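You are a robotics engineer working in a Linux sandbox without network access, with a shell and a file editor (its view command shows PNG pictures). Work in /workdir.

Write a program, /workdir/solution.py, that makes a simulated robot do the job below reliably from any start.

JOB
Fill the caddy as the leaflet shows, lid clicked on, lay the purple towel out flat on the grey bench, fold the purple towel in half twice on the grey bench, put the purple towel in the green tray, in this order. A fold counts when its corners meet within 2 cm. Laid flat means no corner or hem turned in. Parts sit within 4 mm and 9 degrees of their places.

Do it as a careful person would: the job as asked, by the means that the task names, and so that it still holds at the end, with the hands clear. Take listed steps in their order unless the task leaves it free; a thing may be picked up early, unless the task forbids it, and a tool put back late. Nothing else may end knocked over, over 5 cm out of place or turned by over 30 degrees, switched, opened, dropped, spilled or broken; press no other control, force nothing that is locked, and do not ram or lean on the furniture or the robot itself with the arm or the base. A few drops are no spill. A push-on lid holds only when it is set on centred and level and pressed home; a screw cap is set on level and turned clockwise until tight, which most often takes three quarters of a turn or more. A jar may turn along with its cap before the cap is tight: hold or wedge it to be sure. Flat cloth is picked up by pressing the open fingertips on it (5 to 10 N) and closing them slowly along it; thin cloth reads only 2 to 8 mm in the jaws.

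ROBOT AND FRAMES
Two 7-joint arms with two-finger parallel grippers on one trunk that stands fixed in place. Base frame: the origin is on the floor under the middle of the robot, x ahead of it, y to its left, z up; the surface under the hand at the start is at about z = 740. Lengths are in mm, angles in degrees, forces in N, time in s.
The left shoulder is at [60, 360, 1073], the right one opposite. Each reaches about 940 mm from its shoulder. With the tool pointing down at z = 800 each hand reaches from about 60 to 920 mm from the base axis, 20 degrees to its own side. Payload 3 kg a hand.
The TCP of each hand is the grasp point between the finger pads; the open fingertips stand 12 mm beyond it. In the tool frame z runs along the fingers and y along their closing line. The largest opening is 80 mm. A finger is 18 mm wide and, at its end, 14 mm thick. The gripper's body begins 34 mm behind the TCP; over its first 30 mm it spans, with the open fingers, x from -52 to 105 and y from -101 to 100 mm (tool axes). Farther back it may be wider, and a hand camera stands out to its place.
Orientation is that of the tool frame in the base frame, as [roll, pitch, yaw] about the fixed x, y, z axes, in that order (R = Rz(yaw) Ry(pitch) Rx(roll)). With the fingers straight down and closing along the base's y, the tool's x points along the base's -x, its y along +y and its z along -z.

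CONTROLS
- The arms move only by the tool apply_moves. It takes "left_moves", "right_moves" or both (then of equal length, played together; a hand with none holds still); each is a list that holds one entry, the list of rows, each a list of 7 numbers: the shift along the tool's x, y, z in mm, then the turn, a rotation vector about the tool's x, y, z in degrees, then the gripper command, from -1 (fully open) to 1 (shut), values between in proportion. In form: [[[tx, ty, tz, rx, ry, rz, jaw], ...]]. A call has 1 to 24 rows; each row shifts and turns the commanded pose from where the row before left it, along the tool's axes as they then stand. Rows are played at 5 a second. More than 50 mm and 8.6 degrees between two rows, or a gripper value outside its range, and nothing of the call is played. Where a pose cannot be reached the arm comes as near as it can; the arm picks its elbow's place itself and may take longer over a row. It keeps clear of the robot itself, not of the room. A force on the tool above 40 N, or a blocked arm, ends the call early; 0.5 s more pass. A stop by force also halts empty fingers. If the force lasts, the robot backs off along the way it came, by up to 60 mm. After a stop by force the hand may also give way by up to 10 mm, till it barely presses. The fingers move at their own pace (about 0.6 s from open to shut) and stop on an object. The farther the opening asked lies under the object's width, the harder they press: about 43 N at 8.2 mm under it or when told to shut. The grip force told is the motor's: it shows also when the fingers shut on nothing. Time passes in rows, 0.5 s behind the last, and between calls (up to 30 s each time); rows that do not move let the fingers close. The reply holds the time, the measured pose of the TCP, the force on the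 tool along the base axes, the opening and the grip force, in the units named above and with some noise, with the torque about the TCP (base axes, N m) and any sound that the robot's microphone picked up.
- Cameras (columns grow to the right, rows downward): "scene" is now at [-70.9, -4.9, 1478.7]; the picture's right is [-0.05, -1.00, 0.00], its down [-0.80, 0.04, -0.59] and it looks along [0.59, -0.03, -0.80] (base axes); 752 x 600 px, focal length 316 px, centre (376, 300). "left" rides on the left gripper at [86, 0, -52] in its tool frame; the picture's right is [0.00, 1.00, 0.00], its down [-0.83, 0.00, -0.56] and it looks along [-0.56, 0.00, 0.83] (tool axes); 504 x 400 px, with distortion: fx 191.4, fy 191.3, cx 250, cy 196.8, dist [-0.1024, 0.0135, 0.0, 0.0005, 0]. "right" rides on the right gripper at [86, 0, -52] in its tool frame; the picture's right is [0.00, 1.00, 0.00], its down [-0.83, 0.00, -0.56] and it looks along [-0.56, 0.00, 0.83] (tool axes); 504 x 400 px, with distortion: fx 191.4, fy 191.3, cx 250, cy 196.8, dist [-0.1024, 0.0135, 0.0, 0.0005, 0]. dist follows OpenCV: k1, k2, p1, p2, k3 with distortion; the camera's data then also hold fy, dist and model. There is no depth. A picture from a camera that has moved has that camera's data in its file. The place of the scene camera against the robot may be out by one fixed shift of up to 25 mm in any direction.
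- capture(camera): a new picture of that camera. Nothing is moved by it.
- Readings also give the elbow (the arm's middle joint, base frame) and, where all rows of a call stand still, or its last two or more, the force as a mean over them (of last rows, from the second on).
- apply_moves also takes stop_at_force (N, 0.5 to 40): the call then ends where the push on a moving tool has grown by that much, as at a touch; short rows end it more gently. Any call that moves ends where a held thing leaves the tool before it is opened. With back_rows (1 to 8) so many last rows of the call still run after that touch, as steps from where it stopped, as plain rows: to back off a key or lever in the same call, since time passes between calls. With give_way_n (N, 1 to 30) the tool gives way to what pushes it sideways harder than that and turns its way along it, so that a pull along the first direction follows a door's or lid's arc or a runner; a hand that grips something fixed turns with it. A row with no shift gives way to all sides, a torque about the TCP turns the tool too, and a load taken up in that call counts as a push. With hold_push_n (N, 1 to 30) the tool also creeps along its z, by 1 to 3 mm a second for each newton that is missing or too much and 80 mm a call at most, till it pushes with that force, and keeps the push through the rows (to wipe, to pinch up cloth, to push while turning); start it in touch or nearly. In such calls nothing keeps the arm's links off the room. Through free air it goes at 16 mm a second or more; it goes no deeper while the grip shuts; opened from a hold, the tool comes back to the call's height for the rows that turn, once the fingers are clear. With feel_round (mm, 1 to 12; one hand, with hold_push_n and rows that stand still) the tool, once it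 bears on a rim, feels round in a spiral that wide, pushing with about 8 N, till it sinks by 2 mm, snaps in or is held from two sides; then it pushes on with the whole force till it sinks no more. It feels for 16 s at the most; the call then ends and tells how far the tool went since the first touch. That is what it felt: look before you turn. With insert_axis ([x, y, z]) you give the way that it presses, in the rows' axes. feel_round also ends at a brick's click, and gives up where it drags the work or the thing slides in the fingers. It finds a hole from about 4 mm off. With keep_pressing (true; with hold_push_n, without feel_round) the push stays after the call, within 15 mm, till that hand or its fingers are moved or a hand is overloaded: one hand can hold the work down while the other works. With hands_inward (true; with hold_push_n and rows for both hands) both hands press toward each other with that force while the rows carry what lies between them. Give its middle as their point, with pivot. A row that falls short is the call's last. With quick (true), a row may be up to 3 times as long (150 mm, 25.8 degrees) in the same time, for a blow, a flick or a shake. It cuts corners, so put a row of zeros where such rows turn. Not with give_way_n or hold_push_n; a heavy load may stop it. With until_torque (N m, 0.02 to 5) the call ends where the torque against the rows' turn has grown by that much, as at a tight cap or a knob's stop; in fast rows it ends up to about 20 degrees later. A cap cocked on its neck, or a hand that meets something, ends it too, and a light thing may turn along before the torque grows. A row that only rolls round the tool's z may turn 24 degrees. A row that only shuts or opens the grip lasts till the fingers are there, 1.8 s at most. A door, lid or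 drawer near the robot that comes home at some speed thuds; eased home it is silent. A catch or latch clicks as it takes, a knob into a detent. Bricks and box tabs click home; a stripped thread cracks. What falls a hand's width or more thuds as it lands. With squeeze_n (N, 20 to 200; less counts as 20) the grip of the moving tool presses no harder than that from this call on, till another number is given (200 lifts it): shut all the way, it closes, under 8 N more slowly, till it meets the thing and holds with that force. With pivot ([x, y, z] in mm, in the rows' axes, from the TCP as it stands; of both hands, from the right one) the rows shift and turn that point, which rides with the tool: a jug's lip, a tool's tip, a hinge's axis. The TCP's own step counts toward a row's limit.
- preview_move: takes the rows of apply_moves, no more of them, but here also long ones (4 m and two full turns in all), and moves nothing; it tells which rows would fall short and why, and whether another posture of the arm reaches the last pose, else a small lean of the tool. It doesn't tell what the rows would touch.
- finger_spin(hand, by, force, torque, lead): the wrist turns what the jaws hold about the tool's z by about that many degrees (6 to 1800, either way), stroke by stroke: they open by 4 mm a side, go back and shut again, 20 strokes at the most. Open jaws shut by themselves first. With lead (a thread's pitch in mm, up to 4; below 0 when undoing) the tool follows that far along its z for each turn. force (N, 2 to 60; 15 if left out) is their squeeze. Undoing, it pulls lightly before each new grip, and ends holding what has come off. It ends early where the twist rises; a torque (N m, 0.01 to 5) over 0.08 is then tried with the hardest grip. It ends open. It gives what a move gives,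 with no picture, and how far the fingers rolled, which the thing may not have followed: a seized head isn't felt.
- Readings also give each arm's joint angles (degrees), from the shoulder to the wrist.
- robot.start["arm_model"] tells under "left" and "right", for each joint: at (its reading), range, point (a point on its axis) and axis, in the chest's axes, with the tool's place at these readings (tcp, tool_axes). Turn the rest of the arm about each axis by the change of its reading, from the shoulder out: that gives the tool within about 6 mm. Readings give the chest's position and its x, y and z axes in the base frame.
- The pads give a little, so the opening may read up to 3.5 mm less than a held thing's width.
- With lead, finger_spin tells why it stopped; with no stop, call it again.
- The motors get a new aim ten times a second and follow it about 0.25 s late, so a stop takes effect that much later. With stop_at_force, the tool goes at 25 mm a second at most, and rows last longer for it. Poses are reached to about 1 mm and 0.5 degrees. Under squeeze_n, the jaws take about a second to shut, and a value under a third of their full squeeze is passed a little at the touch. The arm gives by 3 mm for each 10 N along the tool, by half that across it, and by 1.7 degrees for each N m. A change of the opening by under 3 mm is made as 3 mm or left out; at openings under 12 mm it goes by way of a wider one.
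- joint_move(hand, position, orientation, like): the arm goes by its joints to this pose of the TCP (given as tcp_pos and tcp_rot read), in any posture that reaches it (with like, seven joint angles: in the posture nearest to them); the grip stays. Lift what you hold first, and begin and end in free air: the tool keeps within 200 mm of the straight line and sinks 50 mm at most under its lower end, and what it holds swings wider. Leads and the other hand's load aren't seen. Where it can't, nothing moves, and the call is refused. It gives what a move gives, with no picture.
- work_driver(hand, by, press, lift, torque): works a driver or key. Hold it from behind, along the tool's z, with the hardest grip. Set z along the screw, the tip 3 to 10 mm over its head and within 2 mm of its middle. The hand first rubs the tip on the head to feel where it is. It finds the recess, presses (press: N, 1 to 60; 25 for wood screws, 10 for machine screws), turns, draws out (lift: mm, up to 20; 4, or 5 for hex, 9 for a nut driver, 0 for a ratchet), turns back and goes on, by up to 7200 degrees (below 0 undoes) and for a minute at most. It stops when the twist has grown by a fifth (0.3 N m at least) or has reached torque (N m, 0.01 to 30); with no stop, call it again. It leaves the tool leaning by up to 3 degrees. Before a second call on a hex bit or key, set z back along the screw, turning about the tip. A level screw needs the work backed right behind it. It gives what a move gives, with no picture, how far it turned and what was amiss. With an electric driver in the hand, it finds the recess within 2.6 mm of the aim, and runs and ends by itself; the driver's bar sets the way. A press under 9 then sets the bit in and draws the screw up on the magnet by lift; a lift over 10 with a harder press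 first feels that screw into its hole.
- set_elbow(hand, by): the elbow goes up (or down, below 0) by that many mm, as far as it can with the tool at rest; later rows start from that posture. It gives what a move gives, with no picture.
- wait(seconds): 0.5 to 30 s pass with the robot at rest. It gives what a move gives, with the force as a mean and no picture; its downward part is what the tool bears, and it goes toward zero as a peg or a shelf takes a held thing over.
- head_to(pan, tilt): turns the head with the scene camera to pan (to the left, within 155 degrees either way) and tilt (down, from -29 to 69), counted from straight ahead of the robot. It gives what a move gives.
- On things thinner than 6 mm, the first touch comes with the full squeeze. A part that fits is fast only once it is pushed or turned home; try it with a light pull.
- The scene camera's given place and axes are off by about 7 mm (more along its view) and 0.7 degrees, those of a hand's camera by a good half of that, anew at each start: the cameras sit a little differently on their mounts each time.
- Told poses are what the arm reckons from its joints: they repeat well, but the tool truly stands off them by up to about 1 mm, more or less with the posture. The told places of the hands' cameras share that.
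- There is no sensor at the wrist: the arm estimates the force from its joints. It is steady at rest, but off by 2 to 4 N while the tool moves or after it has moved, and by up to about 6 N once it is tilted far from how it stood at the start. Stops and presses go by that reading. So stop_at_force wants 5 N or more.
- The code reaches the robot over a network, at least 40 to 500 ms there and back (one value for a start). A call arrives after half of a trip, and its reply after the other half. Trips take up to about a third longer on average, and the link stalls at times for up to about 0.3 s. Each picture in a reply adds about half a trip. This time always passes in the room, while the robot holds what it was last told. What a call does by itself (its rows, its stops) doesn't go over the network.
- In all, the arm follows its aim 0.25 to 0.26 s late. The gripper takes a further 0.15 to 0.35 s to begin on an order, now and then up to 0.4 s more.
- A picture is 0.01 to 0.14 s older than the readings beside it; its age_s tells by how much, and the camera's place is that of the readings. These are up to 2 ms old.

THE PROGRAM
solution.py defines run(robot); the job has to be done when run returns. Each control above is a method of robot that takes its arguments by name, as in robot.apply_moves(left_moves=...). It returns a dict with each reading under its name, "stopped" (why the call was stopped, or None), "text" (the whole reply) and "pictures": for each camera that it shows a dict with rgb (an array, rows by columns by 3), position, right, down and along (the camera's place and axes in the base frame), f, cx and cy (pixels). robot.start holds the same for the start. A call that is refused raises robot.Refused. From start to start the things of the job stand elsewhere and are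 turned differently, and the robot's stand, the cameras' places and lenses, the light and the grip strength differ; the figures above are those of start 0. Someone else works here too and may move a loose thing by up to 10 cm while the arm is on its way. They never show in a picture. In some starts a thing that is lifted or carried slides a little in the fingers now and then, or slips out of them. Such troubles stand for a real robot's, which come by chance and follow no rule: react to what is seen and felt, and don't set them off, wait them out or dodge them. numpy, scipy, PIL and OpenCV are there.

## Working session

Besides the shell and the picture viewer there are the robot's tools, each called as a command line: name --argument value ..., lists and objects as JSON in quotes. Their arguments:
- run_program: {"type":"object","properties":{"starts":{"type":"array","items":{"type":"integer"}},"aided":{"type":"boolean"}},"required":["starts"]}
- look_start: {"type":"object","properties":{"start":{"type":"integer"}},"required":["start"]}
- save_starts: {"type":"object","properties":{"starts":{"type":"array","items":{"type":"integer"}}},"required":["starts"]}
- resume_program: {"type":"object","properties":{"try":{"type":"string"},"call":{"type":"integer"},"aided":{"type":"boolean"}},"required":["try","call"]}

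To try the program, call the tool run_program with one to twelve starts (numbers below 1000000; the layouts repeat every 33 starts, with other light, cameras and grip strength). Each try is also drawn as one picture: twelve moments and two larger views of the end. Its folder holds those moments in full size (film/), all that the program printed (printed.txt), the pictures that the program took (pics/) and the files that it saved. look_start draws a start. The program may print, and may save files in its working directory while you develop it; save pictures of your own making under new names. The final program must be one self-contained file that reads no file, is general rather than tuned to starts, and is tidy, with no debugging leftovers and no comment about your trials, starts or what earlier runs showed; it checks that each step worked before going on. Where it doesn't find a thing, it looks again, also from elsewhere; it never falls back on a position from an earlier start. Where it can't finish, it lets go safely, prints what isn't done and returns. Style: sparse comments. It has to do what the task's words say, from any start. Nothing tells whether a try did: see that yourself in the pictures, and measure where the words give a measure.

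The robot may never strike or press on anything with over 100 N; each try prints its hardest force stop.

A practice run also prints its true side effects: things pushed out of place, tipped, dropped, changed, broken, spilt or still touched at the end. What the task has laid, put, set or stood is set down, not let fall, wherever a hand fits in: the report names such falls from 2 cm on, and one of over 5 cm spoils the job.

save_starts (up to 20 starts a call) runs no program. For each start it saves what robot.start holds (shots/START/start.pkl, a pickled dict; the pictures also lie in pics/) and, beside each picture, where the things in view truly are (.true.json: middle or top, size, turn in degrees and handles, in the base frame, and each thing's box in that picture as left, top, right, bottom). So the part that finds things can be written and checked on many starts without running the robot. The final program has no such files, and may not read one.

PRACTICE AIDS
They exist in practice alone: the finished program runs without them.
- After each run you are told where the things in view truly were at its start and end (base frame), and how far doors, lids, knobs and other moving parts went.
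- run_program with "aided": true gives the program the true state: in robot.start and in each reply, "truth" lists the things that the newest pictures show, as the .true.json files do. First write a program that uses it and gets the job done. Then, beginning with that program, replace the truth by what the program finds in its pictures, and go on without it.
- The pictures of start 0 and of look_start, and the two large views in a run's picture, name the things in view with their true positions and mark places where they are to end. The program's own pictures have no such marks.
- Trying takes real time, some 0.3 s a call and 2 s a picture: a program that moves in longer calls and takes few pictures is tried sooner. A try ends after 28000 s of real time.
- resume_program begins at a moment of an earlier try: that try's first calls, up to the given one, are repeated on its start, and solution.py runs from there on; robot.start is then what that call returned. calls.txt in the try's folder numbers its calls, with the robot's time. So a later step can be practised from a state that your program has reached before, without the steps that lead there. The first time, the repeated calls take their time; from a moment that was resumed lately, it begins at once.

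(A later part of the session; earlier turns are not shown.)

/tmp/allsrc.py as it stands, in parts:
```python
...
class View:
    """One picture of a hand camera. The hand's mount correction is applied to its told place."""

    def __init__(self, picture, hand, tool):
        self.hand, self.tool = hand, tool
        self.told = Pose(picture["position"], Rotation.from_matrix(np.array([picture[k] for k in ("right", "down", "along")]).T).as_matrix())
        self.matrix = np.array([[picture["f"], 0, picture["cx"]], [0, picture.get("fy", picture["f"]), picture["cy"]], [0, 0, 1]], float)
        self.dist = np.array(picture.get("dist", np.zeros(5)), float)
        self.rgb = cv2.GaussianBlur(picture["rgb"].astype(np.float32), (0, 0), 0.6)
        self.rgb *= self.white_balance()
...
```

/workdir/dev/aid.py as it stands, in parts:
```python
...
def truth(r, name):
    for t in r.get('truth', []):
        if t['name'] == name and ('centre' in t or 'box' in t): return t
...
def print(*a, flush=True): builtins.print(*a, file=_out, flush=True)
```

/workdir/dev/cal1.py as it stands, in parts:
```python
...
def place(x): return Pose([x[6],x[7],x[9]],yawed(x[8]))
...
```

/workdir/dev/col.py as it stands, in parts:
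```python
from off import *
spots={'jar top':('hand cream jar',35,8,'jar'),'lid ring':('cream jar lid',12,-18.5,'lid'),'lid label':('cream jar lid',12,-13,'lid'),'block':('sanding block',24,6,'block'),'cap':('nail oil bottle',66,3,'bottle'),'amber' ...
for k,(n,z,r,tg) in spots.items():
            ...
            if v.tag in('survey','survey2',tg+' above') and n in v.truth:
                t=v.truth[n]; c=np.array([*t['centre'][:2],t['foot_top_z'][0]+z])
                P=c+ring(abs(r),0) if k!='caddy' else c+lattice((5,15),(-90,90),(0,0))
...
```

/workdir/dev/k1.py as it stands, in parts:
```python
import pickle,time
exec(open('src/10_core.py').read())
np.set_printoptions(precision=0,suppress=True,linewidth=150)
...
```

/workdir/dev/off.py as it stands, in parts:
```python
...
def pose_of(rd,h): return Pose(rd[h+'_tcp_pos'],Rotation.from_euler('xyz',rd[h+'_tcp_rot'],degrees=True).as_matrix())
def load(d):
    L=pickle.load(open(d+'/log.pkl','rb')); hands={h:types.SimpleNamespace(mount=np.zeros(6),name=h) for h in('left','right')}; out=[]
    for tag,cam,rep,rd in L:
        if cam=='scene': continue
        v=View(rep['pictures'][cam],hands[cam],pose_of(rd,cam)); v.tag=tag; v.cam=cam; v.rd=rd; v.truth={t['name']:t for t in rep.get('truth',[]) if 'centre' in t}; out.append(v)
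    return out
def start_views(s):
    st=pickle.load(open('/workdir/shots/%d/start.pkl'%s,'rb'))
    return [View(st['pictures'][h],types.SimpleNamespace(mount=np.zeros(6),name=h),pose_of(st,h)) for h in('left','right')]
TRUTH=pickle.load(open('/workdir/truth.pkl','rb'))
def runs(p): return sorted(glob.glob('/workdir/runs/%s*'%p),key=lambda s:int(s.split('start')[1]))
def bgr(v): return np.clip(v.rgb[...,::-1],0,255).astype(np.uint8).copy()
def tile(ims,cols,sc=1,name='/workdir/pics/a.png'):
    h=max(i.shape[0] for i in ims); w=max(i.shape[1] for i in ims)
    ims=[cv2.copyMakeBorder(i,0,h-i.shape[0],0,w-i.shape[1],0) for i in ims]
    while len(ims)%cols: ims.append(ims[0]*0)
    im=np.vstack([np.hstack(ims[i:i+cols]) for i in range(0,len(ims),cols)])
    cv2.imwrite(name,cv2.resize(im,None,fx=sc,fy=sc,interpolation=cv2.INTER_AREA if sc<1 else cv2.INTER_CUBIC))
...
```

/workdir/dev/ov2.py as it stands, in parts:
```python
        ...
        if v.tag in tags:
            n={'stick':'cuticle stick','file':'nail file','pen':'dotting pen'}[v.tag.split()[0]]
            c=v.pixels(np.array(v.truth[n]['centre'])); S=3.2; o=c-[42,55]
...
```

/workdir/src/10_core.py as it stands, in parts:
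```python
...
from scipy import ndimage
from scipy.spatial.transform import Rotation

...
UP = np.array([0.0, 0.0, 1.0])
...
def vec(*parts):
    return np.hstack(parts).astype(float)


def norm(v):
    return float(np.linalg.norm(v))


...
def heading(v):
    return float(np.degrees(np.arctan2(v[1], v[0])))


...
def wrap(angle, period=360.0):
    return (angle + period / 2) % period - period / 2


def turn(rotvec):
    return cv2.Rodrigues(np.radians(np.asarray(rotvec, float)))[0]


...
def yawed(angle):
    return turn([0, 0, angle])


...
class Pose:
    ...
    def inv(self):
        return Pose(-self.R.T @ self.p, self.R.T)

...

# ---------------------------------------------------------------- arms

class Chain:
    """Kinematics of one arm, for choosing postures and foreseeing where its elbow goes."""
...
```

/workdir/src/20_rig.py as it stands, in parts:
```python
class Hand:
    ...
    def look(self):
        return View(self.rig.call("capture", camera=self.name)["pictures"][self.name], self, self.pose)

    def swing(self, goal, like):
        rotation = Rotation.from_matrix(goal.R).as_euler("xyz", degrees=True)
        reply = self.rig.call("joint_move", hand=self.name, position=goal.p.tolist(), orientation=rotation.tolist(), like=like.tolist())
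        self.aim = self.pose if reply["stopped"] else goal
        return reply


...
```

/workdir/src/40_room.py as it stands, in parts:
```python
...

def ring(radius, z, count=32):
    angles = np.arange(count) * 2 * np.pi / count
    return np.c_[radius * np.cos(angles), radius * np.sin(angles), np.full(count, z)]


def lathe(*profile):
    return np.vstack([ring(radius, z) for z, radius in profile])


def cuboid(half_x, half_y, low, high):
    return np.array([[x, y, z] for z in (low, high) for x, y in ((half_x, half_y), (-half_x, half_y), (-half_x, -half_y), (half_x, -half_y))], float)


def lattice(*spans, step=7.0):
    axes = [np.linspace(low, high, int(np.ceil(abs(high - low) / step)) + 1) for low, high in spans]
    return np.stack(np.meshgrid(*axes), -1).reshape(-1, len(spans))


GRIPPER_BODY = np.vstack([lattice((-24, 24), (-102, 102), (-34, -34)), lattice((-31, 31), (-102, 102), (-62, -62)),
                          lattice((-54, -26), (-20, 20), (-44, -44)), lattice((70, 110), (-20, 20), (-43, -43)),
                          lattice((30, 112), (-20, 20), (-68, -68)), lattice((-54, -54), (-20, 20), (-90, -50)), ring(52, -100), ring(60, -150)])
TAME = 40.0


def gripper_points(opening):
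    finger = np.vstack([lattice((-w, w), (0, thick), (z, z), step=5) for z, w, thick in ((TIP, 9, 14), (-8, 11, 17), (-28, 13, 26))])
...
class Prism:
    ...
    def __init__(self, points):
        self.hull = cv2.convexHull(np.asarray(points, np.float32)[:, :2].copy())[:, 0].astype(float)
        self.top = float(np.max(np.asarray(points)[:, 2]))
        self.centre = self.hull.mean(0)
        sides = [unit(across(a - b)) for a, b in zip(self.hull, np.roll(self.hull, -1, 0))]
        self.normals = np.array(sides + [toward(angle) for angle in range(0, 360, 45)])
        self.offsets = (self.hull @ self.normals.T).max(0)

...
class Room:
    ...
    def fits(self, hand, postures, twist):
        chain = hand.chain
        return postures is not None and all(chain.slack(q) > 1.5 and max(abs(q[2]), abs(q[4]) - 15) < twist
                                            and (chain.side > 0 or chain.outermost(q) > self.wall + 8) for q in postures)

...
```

View /workdir/pics/a.png

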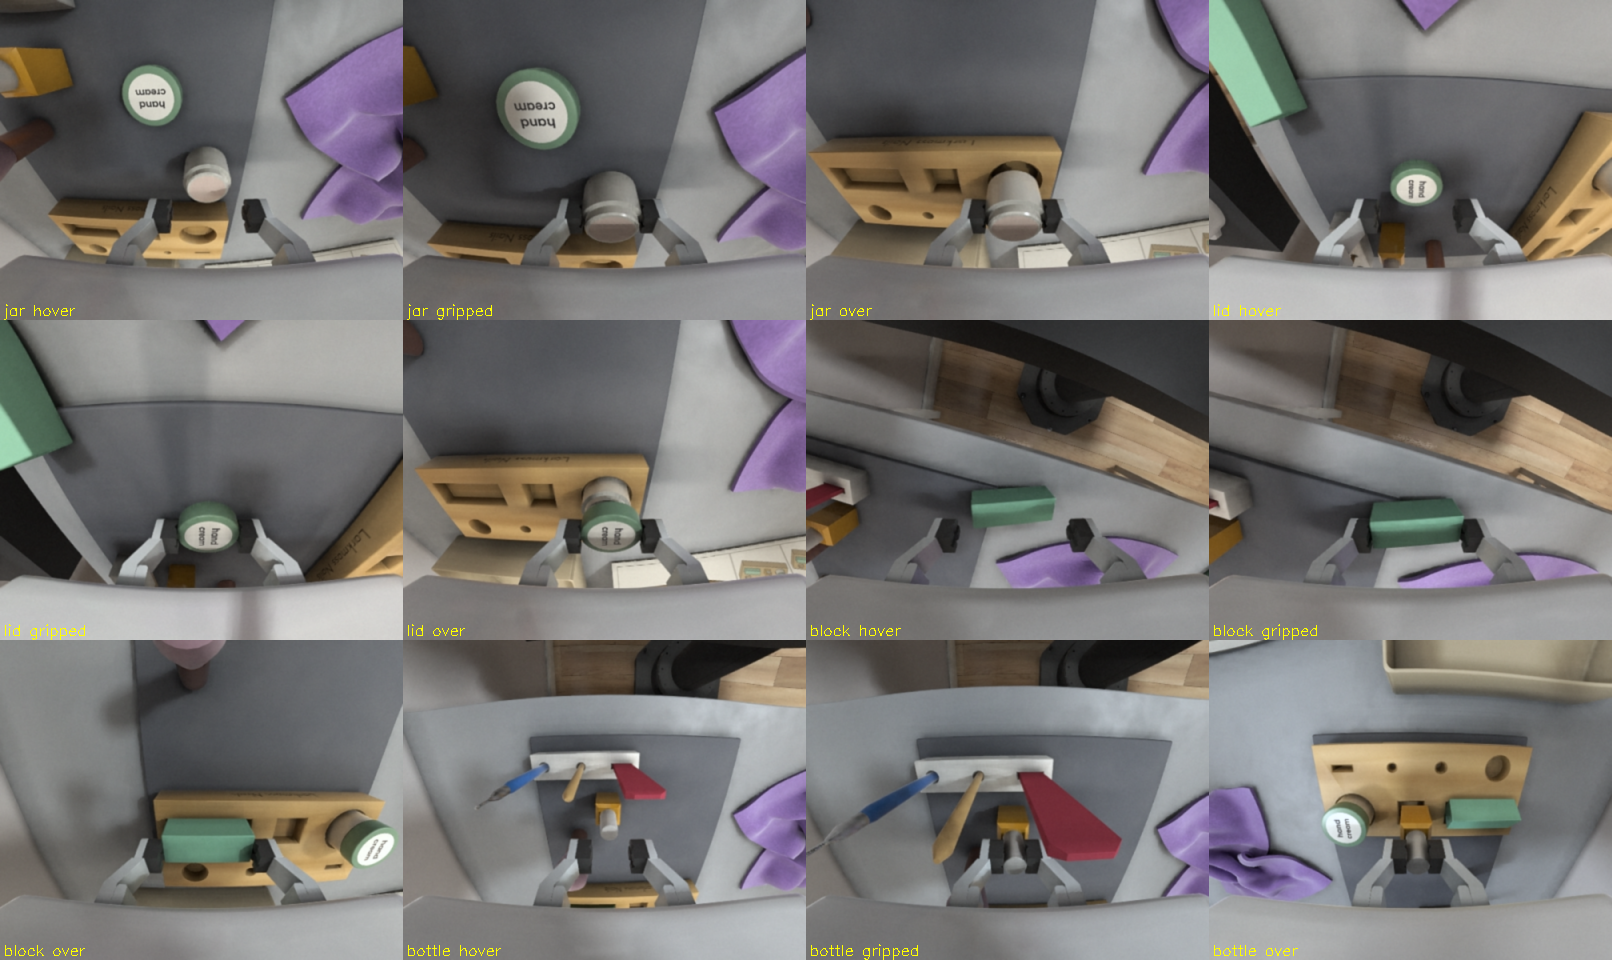

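```bash
cd /workdir; python - <<'E'
import re
s=open('src/10_core.py').read()
s=s.replace("from scipy.spatial.transform import Rotation","from scipy.spatial import ConvexHull\nfrom scipy.spatial.transform import Rotation")
s=s.replace('''

# ---------------------------------------------------------------- arms''','''

def ring(radius, z, count=32):
    angles = np.arange(count) * 2 * np.pi / count
    return np.c_[radius * np.cos(angles), radius * np.sin(angles), np.full(count, z)]


def lathe(*profile):
    return np.vstack([ring(radius, z) for z, radius in profile])


def cuboid(half_x, half_y, *levels):
    return np.array([[x, y, z] for z in levels for x, y in ((half_x, half_y), (-half_x, half_y), (-half_x, -half_y), (half_x, -half_y))], float)


def lattice(*spans, step=7.0):
    axes = [np.linspace(low, high, int(np.ceil(abs(high - low) / step)) + 1) for low, high in spans]
    return np.stack(np.meshgrid(*axes), -1).reshape(-1, len(spans))


def hull_order(points):
    return cv2.convexHull(np.ascontiguousarray(points[:, :2], np.float32), returnPoints=False)[:, 0]


# ---------------------------------------------------------------- arms''')
open('src/10_core.py','w').write(s)
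s=open('src/40_room.py').read()
a=s.index('def ring('); b=s.index('GRIPPER_BODY =')
s=s[:a]+s[b:]
s=s.replace("self.hull = cv2.convexHull(np.asarray(points, np.float32)[:, :2].copy())[:, 0].astype(float)","self.hull = points[hull_order(points), :2]").replace("float(np.max(np.asarray(points)[:, 2]))","float(points[:, 2].max())")
open('src/40_room.py','w').write(s)
s=open('src/20_rig.py').read()
s=s.replace("self, self.pose)\n\n    def swing","self, self.pose, self.gap)\n\n    def swing")
open('src/20_rig.py','w').write(s)
s=open('dev/off.py').read()
s=s.replace("pose_of(rd,cam))","pose_of(rd,cam),rd[cam+'_finger_gap'])").replace("pose_of(st,h))","pose_of(st,h),80)")
open('dev/off.py','w').write(s)
E
cat > src/30_view.py <<'E'


# ---------------------------------------------------------------- pictures

COLOURS = {"wood": (36, 0.47), "cream": (35, 0.10), "white": (40, 0.03), "leaf": (122, 0.19), "mint": (142, 0.28), "amber": (38, 0.66),
           "pink": (338, 0.18), "maroon": (5, 0.28), "red": (347, 0.60), "blue": (215, 0.55)}
PALE = ("cream", "white")


class Piece:
    """A convex piece of a thing, or a flat mark on it."""

    def __init__(self, points, colour=None):
        self.points, self.colour = points, colour
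        self.solid = np.ptp(points[:, 2]) > 0
        if self.solid:
            self.faces = np.unique(ConvexHull(points).equations.round(3), axis=0)

    def hides(self, pose, eye, points):
        back = pose.inv()
        eye = back(eye)
        rays = back(points) - eye
        lengths = np.linalg.norm(rays, axis=1)
        slope = rays / lengths[:, None] @ self.faces[:, :3].T
        cuts = -(self.faces[:, :3] @ eye + self.faces[:, 3]) / np.where(slope == 0, 1e-9, slope)
        enter, leave = np.where(slope < 0, cuts, 0).max(1), np.where(slope >= 0, cuts, np.inf).min(1)
        return (enter < leave) & (enter < lengths - 4)


FINGER = [Piece(cuboid(10, 8, -10, 13) + [0, 7, 0]), Piece(np.vstack([cuboid(11, 9, -6) + [0, 11, 0], cuboid(13, 13, -28, -40) + [0, 22, 0]]))]
PALM = Piece(cuboid(33, 130, -31, -70))


class View:
    """One picture of a hand camera. The hand's mount correction is applied to its told place."""

    def __init__(self, picture, hand, tool, gap):
        self.hand, self.tool = hand, tool
        self.told = Pose(picture["position"], Rotation.from_matrix(np.array([picture[k] for k in ("right", "down", "along")]).T).as_matrix())
        self.matrix = np.array([[picture["f"], 0, picture["cx"]], [0, picture.get("fy", picture["f"]), picture["cy"]], [0, 0, 1]], float)
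        self.dist = np.array(picture.get("dist", np.zeros(5)), float)
        self.gripper = [(PALM, tool)] + [(piece, tool * Pose([0, side * gap / 2, 0], yawed(90 - 90 * side))) for side in (1, -1) for piece in FINGER]
        rgb = cv2.GaussianBlur(picture["rgb"].astype(np.float32), (0, 0), 0.6)
        self.rgb = rgb * self.white_balance(rgb)
        self.hue, self.sat, self.val = cv2.split(cv2.cvtColor(cv2.GaussianBlur(self.rgb, (0, 0), 0.7) / 255, cv2.COLOR_RGB2HSV))
        self.maps = {}

    @staticmethod
    def white_balance(rgb):
        """Takes the commonest near-neutral tint for grey."""
        samples = rgb[:260:4, ::4].reshape(-1, 3) + 1
        tints = np.log(samples) - np.log(samples).mean(1, keepdims=True)
        grey = np.zeros(3)
        for spread in (0.25, 0.12, 0.07):
            weights = np.exp(-((tints - grey) ** 2).sum(1) / spread ** 2) * (samples.mean(1) > 25) + 1e-9
            grey = weights @ tints / weights.sum()
        return np.exp(-grey).astype(np.float32)

    def likeness(self, colour):
        if colour not in self.maps:
            hue, sat = COLOURS[colour]
            angle = np.radians(self.hue - hue)
            depth, tint = self.sat * np.cos(angle) - sat, self.sat * np.sin(angle)
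            self.maps[colour] = 1 / (1 + ((depth / (0.05 + 0.27 * sat)) ** 2 + (tint / (0.045 + 0.12 * sat)) ** 2) ** 2)
        return self.maps[colour]

    def camera(self, mount=None):
        mount = self.hand.mount if mount is None else mount
        return self.told * Pose(mount[:3], turn(mount[3:]))

    def rays(self, points, mount=None):
        local = self.camera(mount).inv()(points)
        return np.clip(local[..., :2] / np.maximum(local[..., 2:], 1), -2.5, 2.5)

    def pixels(self, points, mount=None):
        x, y = np.moveaxis(self.rays(points, mount), -1, 0)
        k1, k2, p1, p2, k3 = self.dist
        r = x * x + y * y
        gain = 1 + r * (k1 + r * (k2 + r * k3))
        x, y = x * gain + 2 * p1 * x * y + p2 * (r + 2 * x * x), y * gain + p1 * (r + 2 * y * y) + 2 * p2 * x * y
        return np.stack([x, y], -1) * self.matrix.diagonal()[:2] + self.matrix[:2, 2]

    def on_level(self, pixels, z):
        flat = cv2.undistortPointsIter(np.asarray(pixels, float).reshape(-1, 1, 2), self.matrix, self.dist, None, None, (3, 30, 1e-4))[:, 0]
        camera = self.camera()
        rays = np.c_[flat, np.ones(len(flat))] @ camera.R.T
        return (camera.p + rays * ((z - camera.p[2]) / np.minimum(rays[:, 2:], -0.05)))[:, :2]

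    @staticmethod
    def sample(image, pixels):
        return cv2.remap(np.asarray(image, np.float32), np.asarray(pixels, np.float32), None, cv2.INTER_LINEAR, borderMode=cv2.BORDER_REPLICATE)

    def shows(self, points, screens=()):
        """Which points are in the picture, and not behind the gripper or the screens."""
        pixels, eye = self.pixels(points), self.camera().p
        seen = np.all((pixels > 3) & (pixels < np.array(self.val.shape[::-1]) - 4), axis=-1)
        for piece, pose in [*self.gripper, *screens]:
            seen &= ~piece.hides(pose, eye, points)
        return seen

    def coloured(self, hue, spread, sat=0.25, val=0.08):
        return (np.abs(wrap(self.hue - hue)) < spread) & (self.sat > sat) & (self.val > val)

    def contour(self, piece, pose, screens):
        """Visible points on a piece's outline, with the outward directions in the picture."""
        corners = pose(piece.points)
        corners = corners[hull_order(self.rays(corners))]
        corners = np.vstack([corners, corners[:1]])
        run = vec(0, np.cumsum(np.linalg.norm(np.diff(self.pixels(corners), axis=0), axis=1) + 1e-6))
        count = int(np.clip(run[-1] / 3, 12, 110))
        stations = (np.arange(count) + 0.5) * run[-1] / count
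        points, ahead = (np.stack([np.interp(at, run, axis) for axis in corners.T], 1) for at in (stations, stations + 0.2))
        tangent = self.pixels(ahead) - self.pixels(points)
        normals = tangent[:, ::-1] * [1, -1] / (np.linalg.norm(tangent, axis=1, keepdims=True) + 1e-9)
        margin = 1.2 * normals @ self.camera().R[:, :2].T
        screens = [screen for screen in screens if screen[0] is not piece]
        seen = self.shows(np.vstack([points + margin, points - margin]), screens).reshape(2, -1).all(0)
        return points[seen], normals[seen], count

    def edges(self, piece, points, normals, reach):
        """Along each normal: how far off the likeliest edge of the piece lies, in pixels, and how well it fits."""
        span = np.ceil(np.clip(reach * self.matrix[0, 0] / norm(points.mean(0) - self.camera().p), 1.5, 14))
        steps = np.arange(-span - 2, span + 2.1, 0.5)
        lines = self.pixels(points)[:, None] + normals[:, None] * steps[:, None]
        sideways = normals[:, None, ::-1] * [1, -1]
        profile = np.log(sum(self.sample(self.rgb, lines + k * sideways) for k in (-1, 0, 1)) / 3 + 12)
        change = profile[:, :-8] - profile[:, 8:]
        merit = np.minimum(np.linalg.norm(change, axis=2) / 0.22, 1)
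        if piece.colour:
            inside = self.sample(self.likeness(piece.colour), lines)
            merit *= inside[:, :-8] * (change.sum(2) > 0 if piece.colour in PALE else 1 - 0.6 * inside[:, 8:])
        profile = np.exp(profile)
        slope = np.linalg.norm(profile[:, 2:] - profile[:, :-2], axis=2)
        before, here, after = slope[:, 2:-4], slope[:, 3:-3], slope[:, 4:-2]
        peaks = (here >= before) & (here >= after)
        ranks = peaks * merit * np.sqrt(here) * np.exp(-(steps[4:-4] / span) ** 2)
        best = np.arange(len(points)), ranks.argmax(1)
        shift = 0.25 * (before - after)[best] / np.minimum((before + after - 2 * here)[best], -1e-6)
        return steps[4:-4][best[1]] + np.clip(shift, -0.5, 0.5), merit[best] * peaks[best]


def blobs(mask, least):
    labels, count = ndimage.label(mask)
    sizes = np.bincount(labels.ravel(), minlength=count + 1)
    return [labels == i for i in np.argsort(-sizes) if i and sizes[i] >= least]


def outline(mask):
    contours = cv2.findContours(mask.astype(np.uint8), cv2.RETR_EXTERNAL, cv2.CHAIN_APPROX_NONE)[0]
    return max(contours, key=len)[:, 0].astype(float)


def area(polygon):
    return float(cv2.contourArea(np.asarray(polygon, np.float32)))


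def fit(pieces, pose, views, spread, screens=(), anchor=None, reaches=(6, 3, 1.5, 1), calibrate=False):
    """Draws a thing's outlines onto the edges in the views. Returns its pose and the share of the outline that was found.

    spread is how far it may move along and about the anchor's axes; calibrate corrects the camera's mount too."""
    anchor = anchor or Pose(pose.p)
    hand, local = views[0].hand, anchor.inv() * pose
    spread = vec(spread, [4, 4, 4, 0.4, 0.4, 0.4] if calibrate else [])
    x, score = vec(np.zeros(6), hand.mount if calibrate else []), 0.0

    def placed(x):
        return anchor * Pose(x[:3], turn(x[3:6])) * local

    for reach in reaches:
        pose, seen, merits, whole = placed(x), [], [], 0
        hiding = [*screens, *((piece, pose) for piece in pieces if piece.solid)]
        for view in views:
            found = []
            for piece in pieces:
                points, normals, count = view.contour(piece, pose, hiding)
                whole += count
                if len(points):
                    offsets, merit = view.edges(piece, points, normals, reach)
                    found.append(np.c_[pose.inv()(points), normals, view.pixels(points) + normals * offsets[:, None]])
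                    merits.append(merit)
            if found:
                seen.append((view, np.vstack(found)))
        if not seen:
            return pose, 0.0

        def misses(x):
            return np.hstack([((view.pixels(placed(x)(found[:, :3]), x[6:] if calibrate else None) - found[:, 5:]) * found[:, 3:5]).sum(1)
                              for view, found in seen])

        merit, miss = np.hstack(merits), misses(x)
        slopes = np.stack([(misses(x + 0.01 * e) - miss) / 0.01 for e in np.eye(len(x))], 1)
        step = np.zeros(len(x))
        for tolerance in (reach + 0.5, 0.5 * reach + 0.4, 0.3 * reach + 0.4, 0.2 * reach + 0.4):
            weighted = slopes.T * (merit / (1 + ((miss + slopes @ step) / tolerance) ** 2))
            step = -np.linalg.solve(weighted @ slopes + np.diag(spread ** -2), weighted @ miss + x / spread ** 2)
        x = x + step
        score = float((merit * (np.abs(miss + slopes @ step) < 1.5)).sum() / max(len(merit), 0.3 * whole))
        if calibrate:
            hand.mount = x[6:]
    return placed(x), score
E
cat > dev/shapes.py <<'E'
from off import *
def pocket(x,y,*h): return Piece((ring(h[0],0) if len(h)==1 else cuboid(*h,0))+[x,y,0])
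CADDY=[Piece(cuboid(50,105,-28,0),'wood'),pocket(-20,72,22),pocket(-20,12,13.5,13.5),pocket(-20,-60,13,36),pocket(28,78,3,10.5),pocket(28,30,4),pocket(28,-16,5.5),pocket(28,-72,13)]
SH=dict(jar=[Piece(lathe((0,20),(26,20)),'cream'),Piece(lathe((26,17.5),(35,17.5)),'cream')],
 lid=[Piece(lathe((0,21),(12,21)),'leaf'),Piece(ring(16,12),'white')],
 block=[Piece(cuboid(12,35,0,24),'mint')],
 bottle=[Piece(cuboid(12.5,12.5,0,36),'amber'),Piece(lathe((42,7.5),(66,7.5)),'white')],
 stick=[Piece(lathe((0,2.5),(110,2.5)),'wood')],
 file=[Piece(cuboid(2,9,0,110),'red')],
 brush=[Piece(lathe((0,11),(42,11)),'maroon'),Piece(lathe((42,12),(64,17),(76,14.5)),'pink')],
 pen=[Piece(lathe((0,4),(92,4)),'blue')])
NAMES = dict(jar='hand cream jar', lid='cream jar lid', block='sanding block', bottle='nail oil bottle', file='nail file', stick='cuticle stick', brush='dusting brush', pen='dotting pen')
H=dict(jar=35,lid=12,block=24,bottle=66,file=110,stick=110,brush=78,pen=111)
def tpose(v,n):
    t=v.truth.get(NAMES[n])
    return t and Pose(np.array(t['centre'])-UP*H[n]/2 if n=='block' else [*t['centre'][:2],t['foot_top_z'][0]],yawed(t['yaw']+90))
def calibrate(V):
    C=[v for v in V if v.tag=='cal']; c=C[0].truth['wooden caddy']['centre']
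    scr=[(p,tpose(C[0],n)) for n in SH if tpose(C[0],n) for p in SH[n] if p.solid]
    P,s=fit(CADDY[:1],Pose([c[0],c[1],776]),C,[9,9,.3,.1,.1,3],scr,reaches=(6,4),calibrate=True)
    P,s=fit(CADDY,Pose([*P.p[:2],776],yawed(heading(P.R[:,0]))),C,[9,9,.3,.1,.1,3],scr,reaches=(2.5,1.5,1),calibrate=True)
    return P,s
def draw(v,pieces,pose,sc=3,crop=70,screens=(),reach=1.5,centre=None):
    c=v.pixels(pose(np.vstack([p.points for p in pieces]).mean(0)) if centre is None else centre); o=np.round(c).astype(int)-crop
    M=np.array([[sc,0,-o[0]*sc],[0,sc,-o[1]*sc]],float); im=cv2.warpAffine(bgr(v),M,(2*crop*sc,2*crop*sc),flags=cv2.INTER_CUBIC)
    hid=[*screens,*((p,pose) for p in pieces if p.solid)]
    for p in pieces:
        pts,nr,_=v.contour(p,pose,hid)
        if not len(pts): continue
        off,m=v.edges(p,pts,nr,reach); px=v.pixels(pts)
        for q,n,d,w in zip(px,nr,off,m):
            cv2.circle(im,tuple(np.round((q-o)*sc).astype(int).tolist()),1,(0,255,255) if w>.4 else (0,0,255),-1)
    return im
E
cat > dev/v1.py <<'E'
from shapes import *
import time
D={}
for d in runs('017')+runs('018'):
    V=load(d); t0=time.time(); P,s=calibrate(V); np.set_printoptions(precision=2)
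    print(d[-11:],P.p-V[2].truth['wooden caddy']['centre'],'yaw %.2f'%heading(P.R[:,0]),'%.2f'%s,V[0].hand.mount,'%.1fs'%(time.time()-t0)); D[d]=V[0].hand.mount
pickle.dump(D,open('/workdir/dev/mounts.pkl','wb'))
ims=[]
for v in V:
    if v.tag in('jar gripped','block hover','cal') and len(ims)<6:
        im=bgr(v)
        for p,pose in v.gripper:
            c=pose(p.points); c=c[hull_order(v.rays(c))]; c=np.vstack([np.linspace(a,b,30) for a,b in zip(c,np.roll(c,-1,0))]); cv2.polylines(im,[v.pixels(c).round().astype(np.int32)],True,(0,255,0))
        for p in CADDY:
            pts,nr,_=v.contour(p,P,[(CADDY[0],P)])
            for q,n in zip(v.pixels(pts),nr): cv2.line(im,tuple(q.round().astype(int).tolist()),tuple((q+3*n).round().astype(int).tolist()),(255,0,0))
        ims.append(im)
tile(ims,3)
E
cd dev; python v1.py
```

```text
/017_start0 [-0.32  1.2  13.91] yaw -0.06 0.96 [-1.74  3.82 -8.57  0.03 -0.1  -0.21] 0.4s
/017_start4 [-0.38 -0.02 13.77] yaw 0.18 0.96 [ 1.07 -0.16  4.56  0.29  0.12 -0.42] 0.4s
017_start12 [-0.43 -0.63 14.02] yaw 0.33 0.93 [ 0.55 -0.25  0.85 -0.14  0.35 -0.88] 0.3s
017_start29 [-0.76  0.41 14.1 ] yaw -0.08 0.96 [ 2.79  3.28  6.22  0.28 -0.11  0.03] 0.4s
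/018_start1 [-0.74  1.32 13.61] yaw 0.22 0.95 [ 2.63  2.81 -4.17 -0.01 -0.4  -0.25] 0.4s
/018_start3 [ 0.07 -0.27 14.12] yaw -0.21 0.94 [ 0.51  0.58 -7.93 -0.04 -0.23 -0.27] 0.3s
/018_start6 [ 0.55  0.26 13.87] yaw 0.01 0.97 [-0.75  8.96  1.86  0.09 -0.41 -0.04] 0.4s
/018_start9 [ 0.61  0.78 13.7 ] yaw -0.06 0.95 [-5.28  2.99 -8.62  0.31  0.19 -0.22] 0.4s
018_start17 [ 0.77 -0.28 13.7 ] yaw 0.15 0.95 [-1.33  0.59 -0.75  0.46 -0.11 -0.16] 0.4s
018_start20 [-0.3   0.38 13.93] yaw 0.22 0.94 [ 1.63  2.46 -6.13  0.58  0.32 -0.21] 0.4s
018_start27 [-0.1   0.72 13.61] yaw 0.60 0.97 [-3.05  2.47 -1.39  0.13  0.38 -0.46] 0.4s
018_start32 [ 0.76  1.08 13.6 ] yaw 0.06 0.97 [ 4.1   2.86 -5.22  0.21 -0.09  0.04] 0.3s
```

View /workdir/pics/a.png

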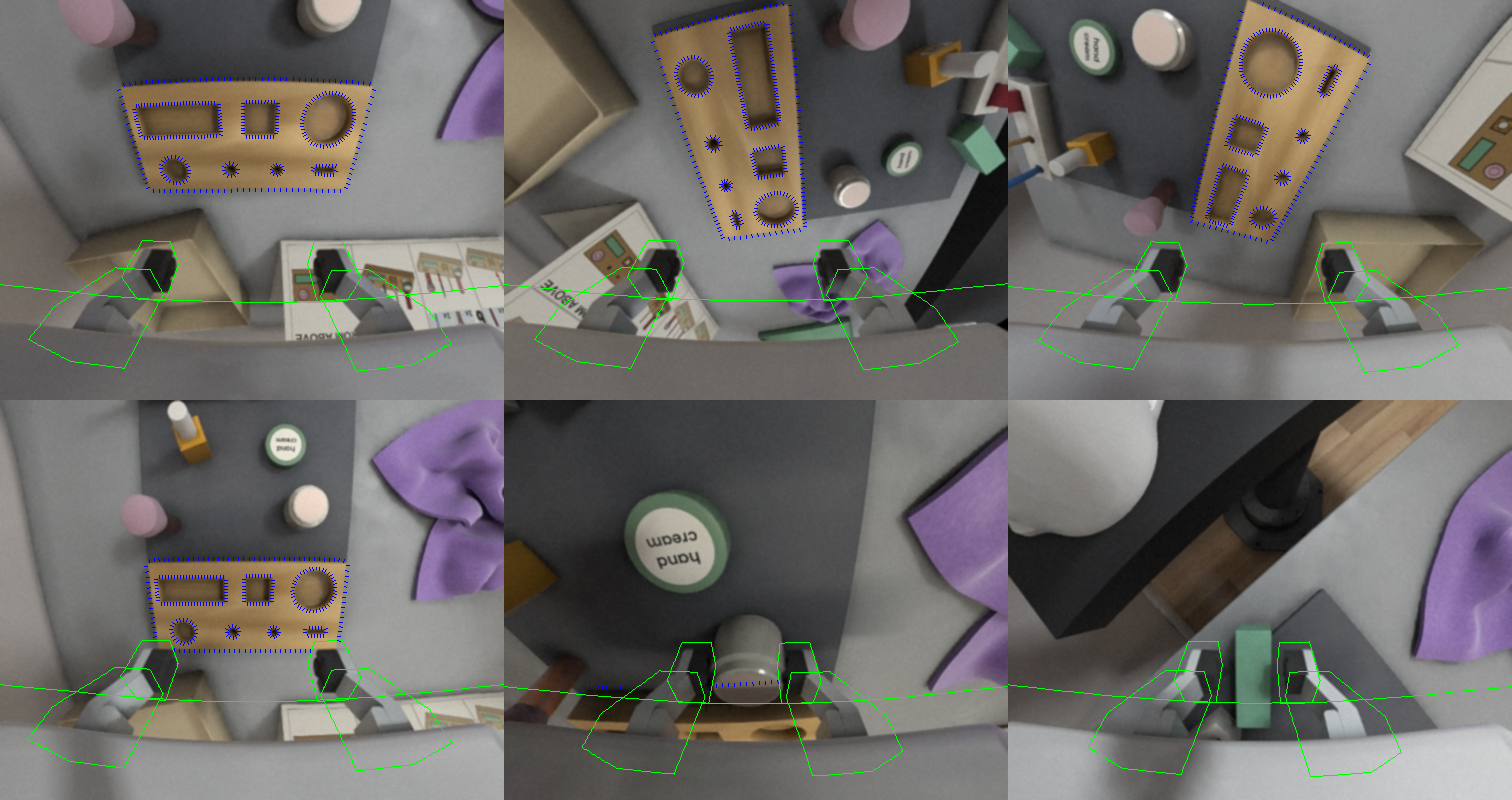

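```bash
cd /workdir; python - <<'E'
s=open('src/30_view.py').read()
s=s.replace("Piece(cuboid(10, 8, -10, 13) + [0, 7, 0]), Piece(np.vstack([cuboid(11, 9, -6) + [0, 11, 0], cuboid(13, 13, -28, -40) + [0, 22, 0]]))]","Piece(cuboid(9, 7, -9, 11) + [0, 7, 0]), Piece(np.vstack([cuboid(9, 7, -6) + [0, 10, 0], cuboid(11, 10, -26, -36) + [0, 17, 0]]))]")
s=s.replace("cuboid(33, 130, -31, -70)","cuboid(21, 130, -35, -70)")
open('src/30_view.py','w').write(s)
E
cat >> dev/shapes.py <<'E'
MOUNTS=pickle.load(open('/workdir/dev/mounts.pkl','rb'))
def loadc(d):
    V=load(d); V[0].hand.mount=MOUNTS[d]; return V
E
cat > dev/v2.py <<'E'
from shapes import *
V=loadc(runs('018_start3')[0]); ims=[]
for n,tags in dict(jar=['jar above','jar hover','jar gripped','lid left'],lid=['lid above','lid gripped','jar gripped'],bottle=['bottle above','bottle hover','bottle gripped','cal'],brush=['brush above','brush hover','brush gripped','cal']).items():
    for t in tags:
        v=[v for v in V if v.tag==t][0 if t!='cal' else 2]; P=tpose(v,n)
        if P is None: continue
        P,s=fit(SH[n],P,[v],[3,3,.3,.2,.2,3]); im=draw(v,SH[n],P,3,55); cv2.putText(im,'%s %.2f %s'%(t,s,(P.p-tpose(v,n).p).round(1)),(3,15),0,.5,(255,255,0)); ims.append(im)
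tile(ims,5)
E
cd dev; python v2.py
```

```text
Traceback (most recent call last):
  File "/workdir/dev/v2.py", line 5, in <module>
    v=[v for v in V if v.tag==t][0 if t!='cal' else 2]; P=tpose(v,n)
      ~~~~~~~~~~~~~~~~~~~~~~~~~~^^^^^^^^^^^^^^^^^^^^^^
IndexError: list index out of range
```

View /workdir/pics/a.png

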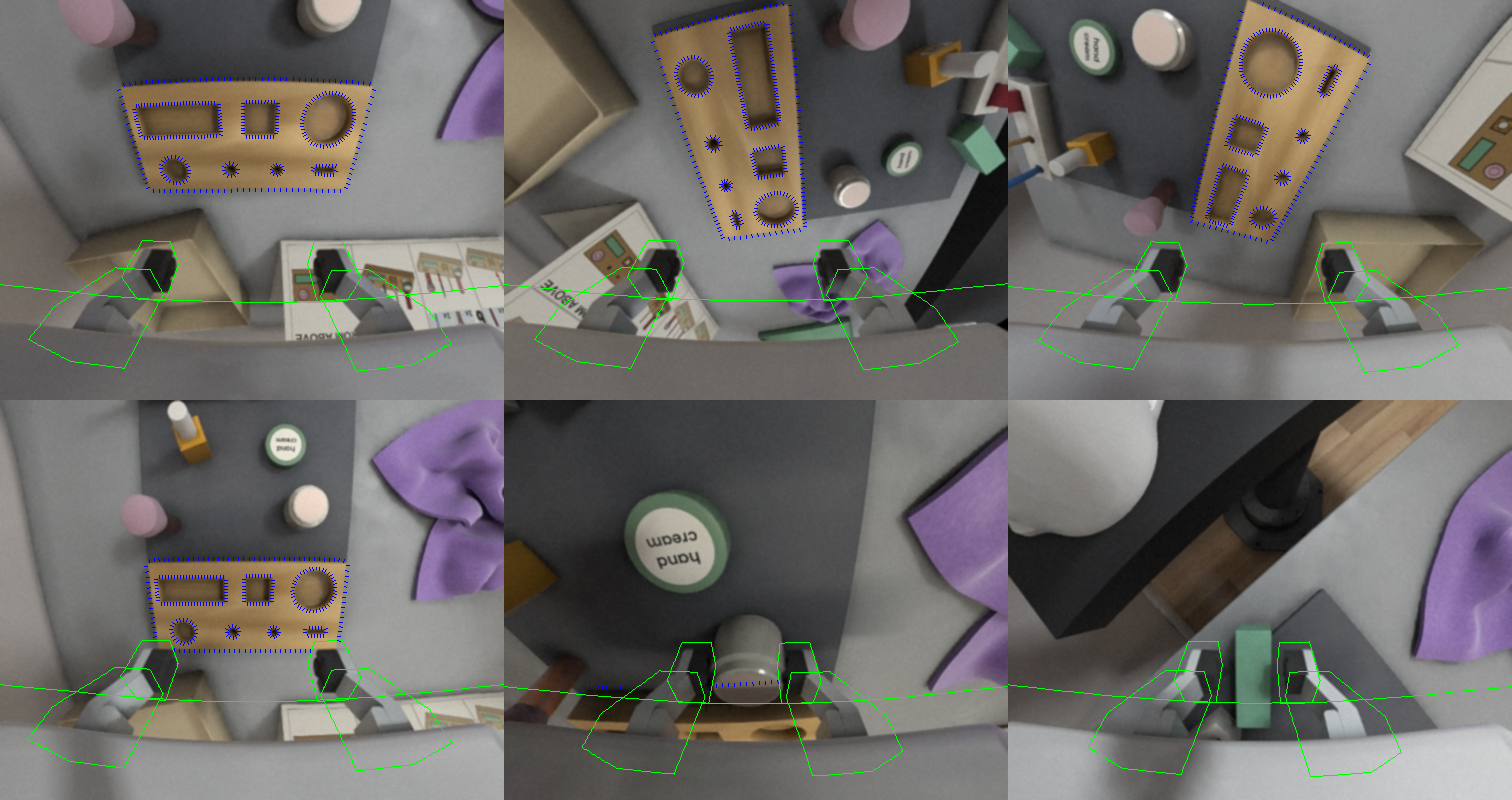

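```bash
cd /workdir/dev; python - <<'E'
from shapes import *
import collections
for d in runs('017')+runs('018'):
    L=pickle.load(open(d+'/log.pkl','rb')); c=collections.Counter(e[0].split()[0] for e in L); print(d[-11:],dict(c))
E
sed -i "s/018_start3/018_start27/" v2.py; python v2.py
```

```text
/017_start0 {'survey': 1, 'survey2': 1, 'cal': 4, 'jar': 7, 'lid': 8, 'block': 7, 'bottle': 7, 'stick': 7, 'brush': 7, 'pen': 7, 'end': 1}
/017_start4 {'survey': 1, 'survey2': 1, 'cal': 4, 'jar': 7, 'lid': 8, 'block': 7, 'bottle': 7, 'stick': 7, 'brush': 7, 'pen': 7, 'end': 1}
017_start12 {'survey': 1, 'survey2': 1, 'cal': 4, 'jar': 7, 'lid': 8, 'block': 7, 'bottle': 7, 'stick': 7, 'brush': 7, 'pen': 7, 'end': 1}
017_start29 {'survey': 1, 'survey2': 1, 'cal': 4, 'jar': 7, 'lid': 8, 'block': 7, 'bottle': 7, 'stick': 7, 'brush': 7, 'pen': 7, 'end': 1}
/018_start1 {'survey': 1, 'survey2': 1, 'cal': 4, 'jar': 7, 'lid': 7, 'block': 7}
/018_start3 {'survey': 1, 'survey2': 1, 'cal': 4, 'jar': 7, 'lid': 7, 'block': 7, 'bottle': 7, 'pins': 3}
/018_start6 {'survey': 1, 'survey2': 1, 'cal': 4, 'jar': 7, 'lid': 7, 'block': 7, 'bottle': 7, 'pins': 3, 'stick': 7, 'file': 7, 'brush': 7, 'pen': 7, 'end': 1}
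/018_start9 {'survey': 1, 'survey2': 1, 'cal': 4, 'jar': 7, 'lid': 7, 'block': 7, 'bottle': 7, 'pins': 3}
018_start17 {'survey': 1, 'survey2': 1, 'cal': 4, 'jar': 7, 'lid': 7, 'block': 7, 'bottle': 7, 'pins': 3, 'stick': 7, 'file': 7, 'brush': 7, 'pen': 7, 'end': 1}
018_start20 {'survey': 1, 'survey2': 1, 'cal': 4, 'jar': 7, 'lid': 7, 'block': 7, 'bottle': 7, 'pins': 3, 'stick': 7, 'file': 7, 'brush': 7, 'pen': 7, 'end': 1}
018_start27 {'survey': 1, 'survey2': 1, 'cal': 4, 'jar': 7, 'lid': 7, 'block': 4}
018_start32 {'survey': 1, 'survey2': 1, 'cal': 4, 'jar': 7, 'lid': 7, 'block': 7}Traceback (most recent call last):
  File "/workdir/dev/v2.py", line 5, in <module>
    v=[v for v in V if v.tag==t][0 if t!='cal' else 2]; P=tpose(v,n)
      ~~~~~~~~~~~~~~~~~~~~~~~~~~^^^^^^^^^^^^^^^^^^^^^^
IndexError: list index out of range
```

```bash
cd /workdir/dev; sed -i "s/018_start27/018_start17/" v2.py; python v2.py && echo ok
```

```text
ok
```

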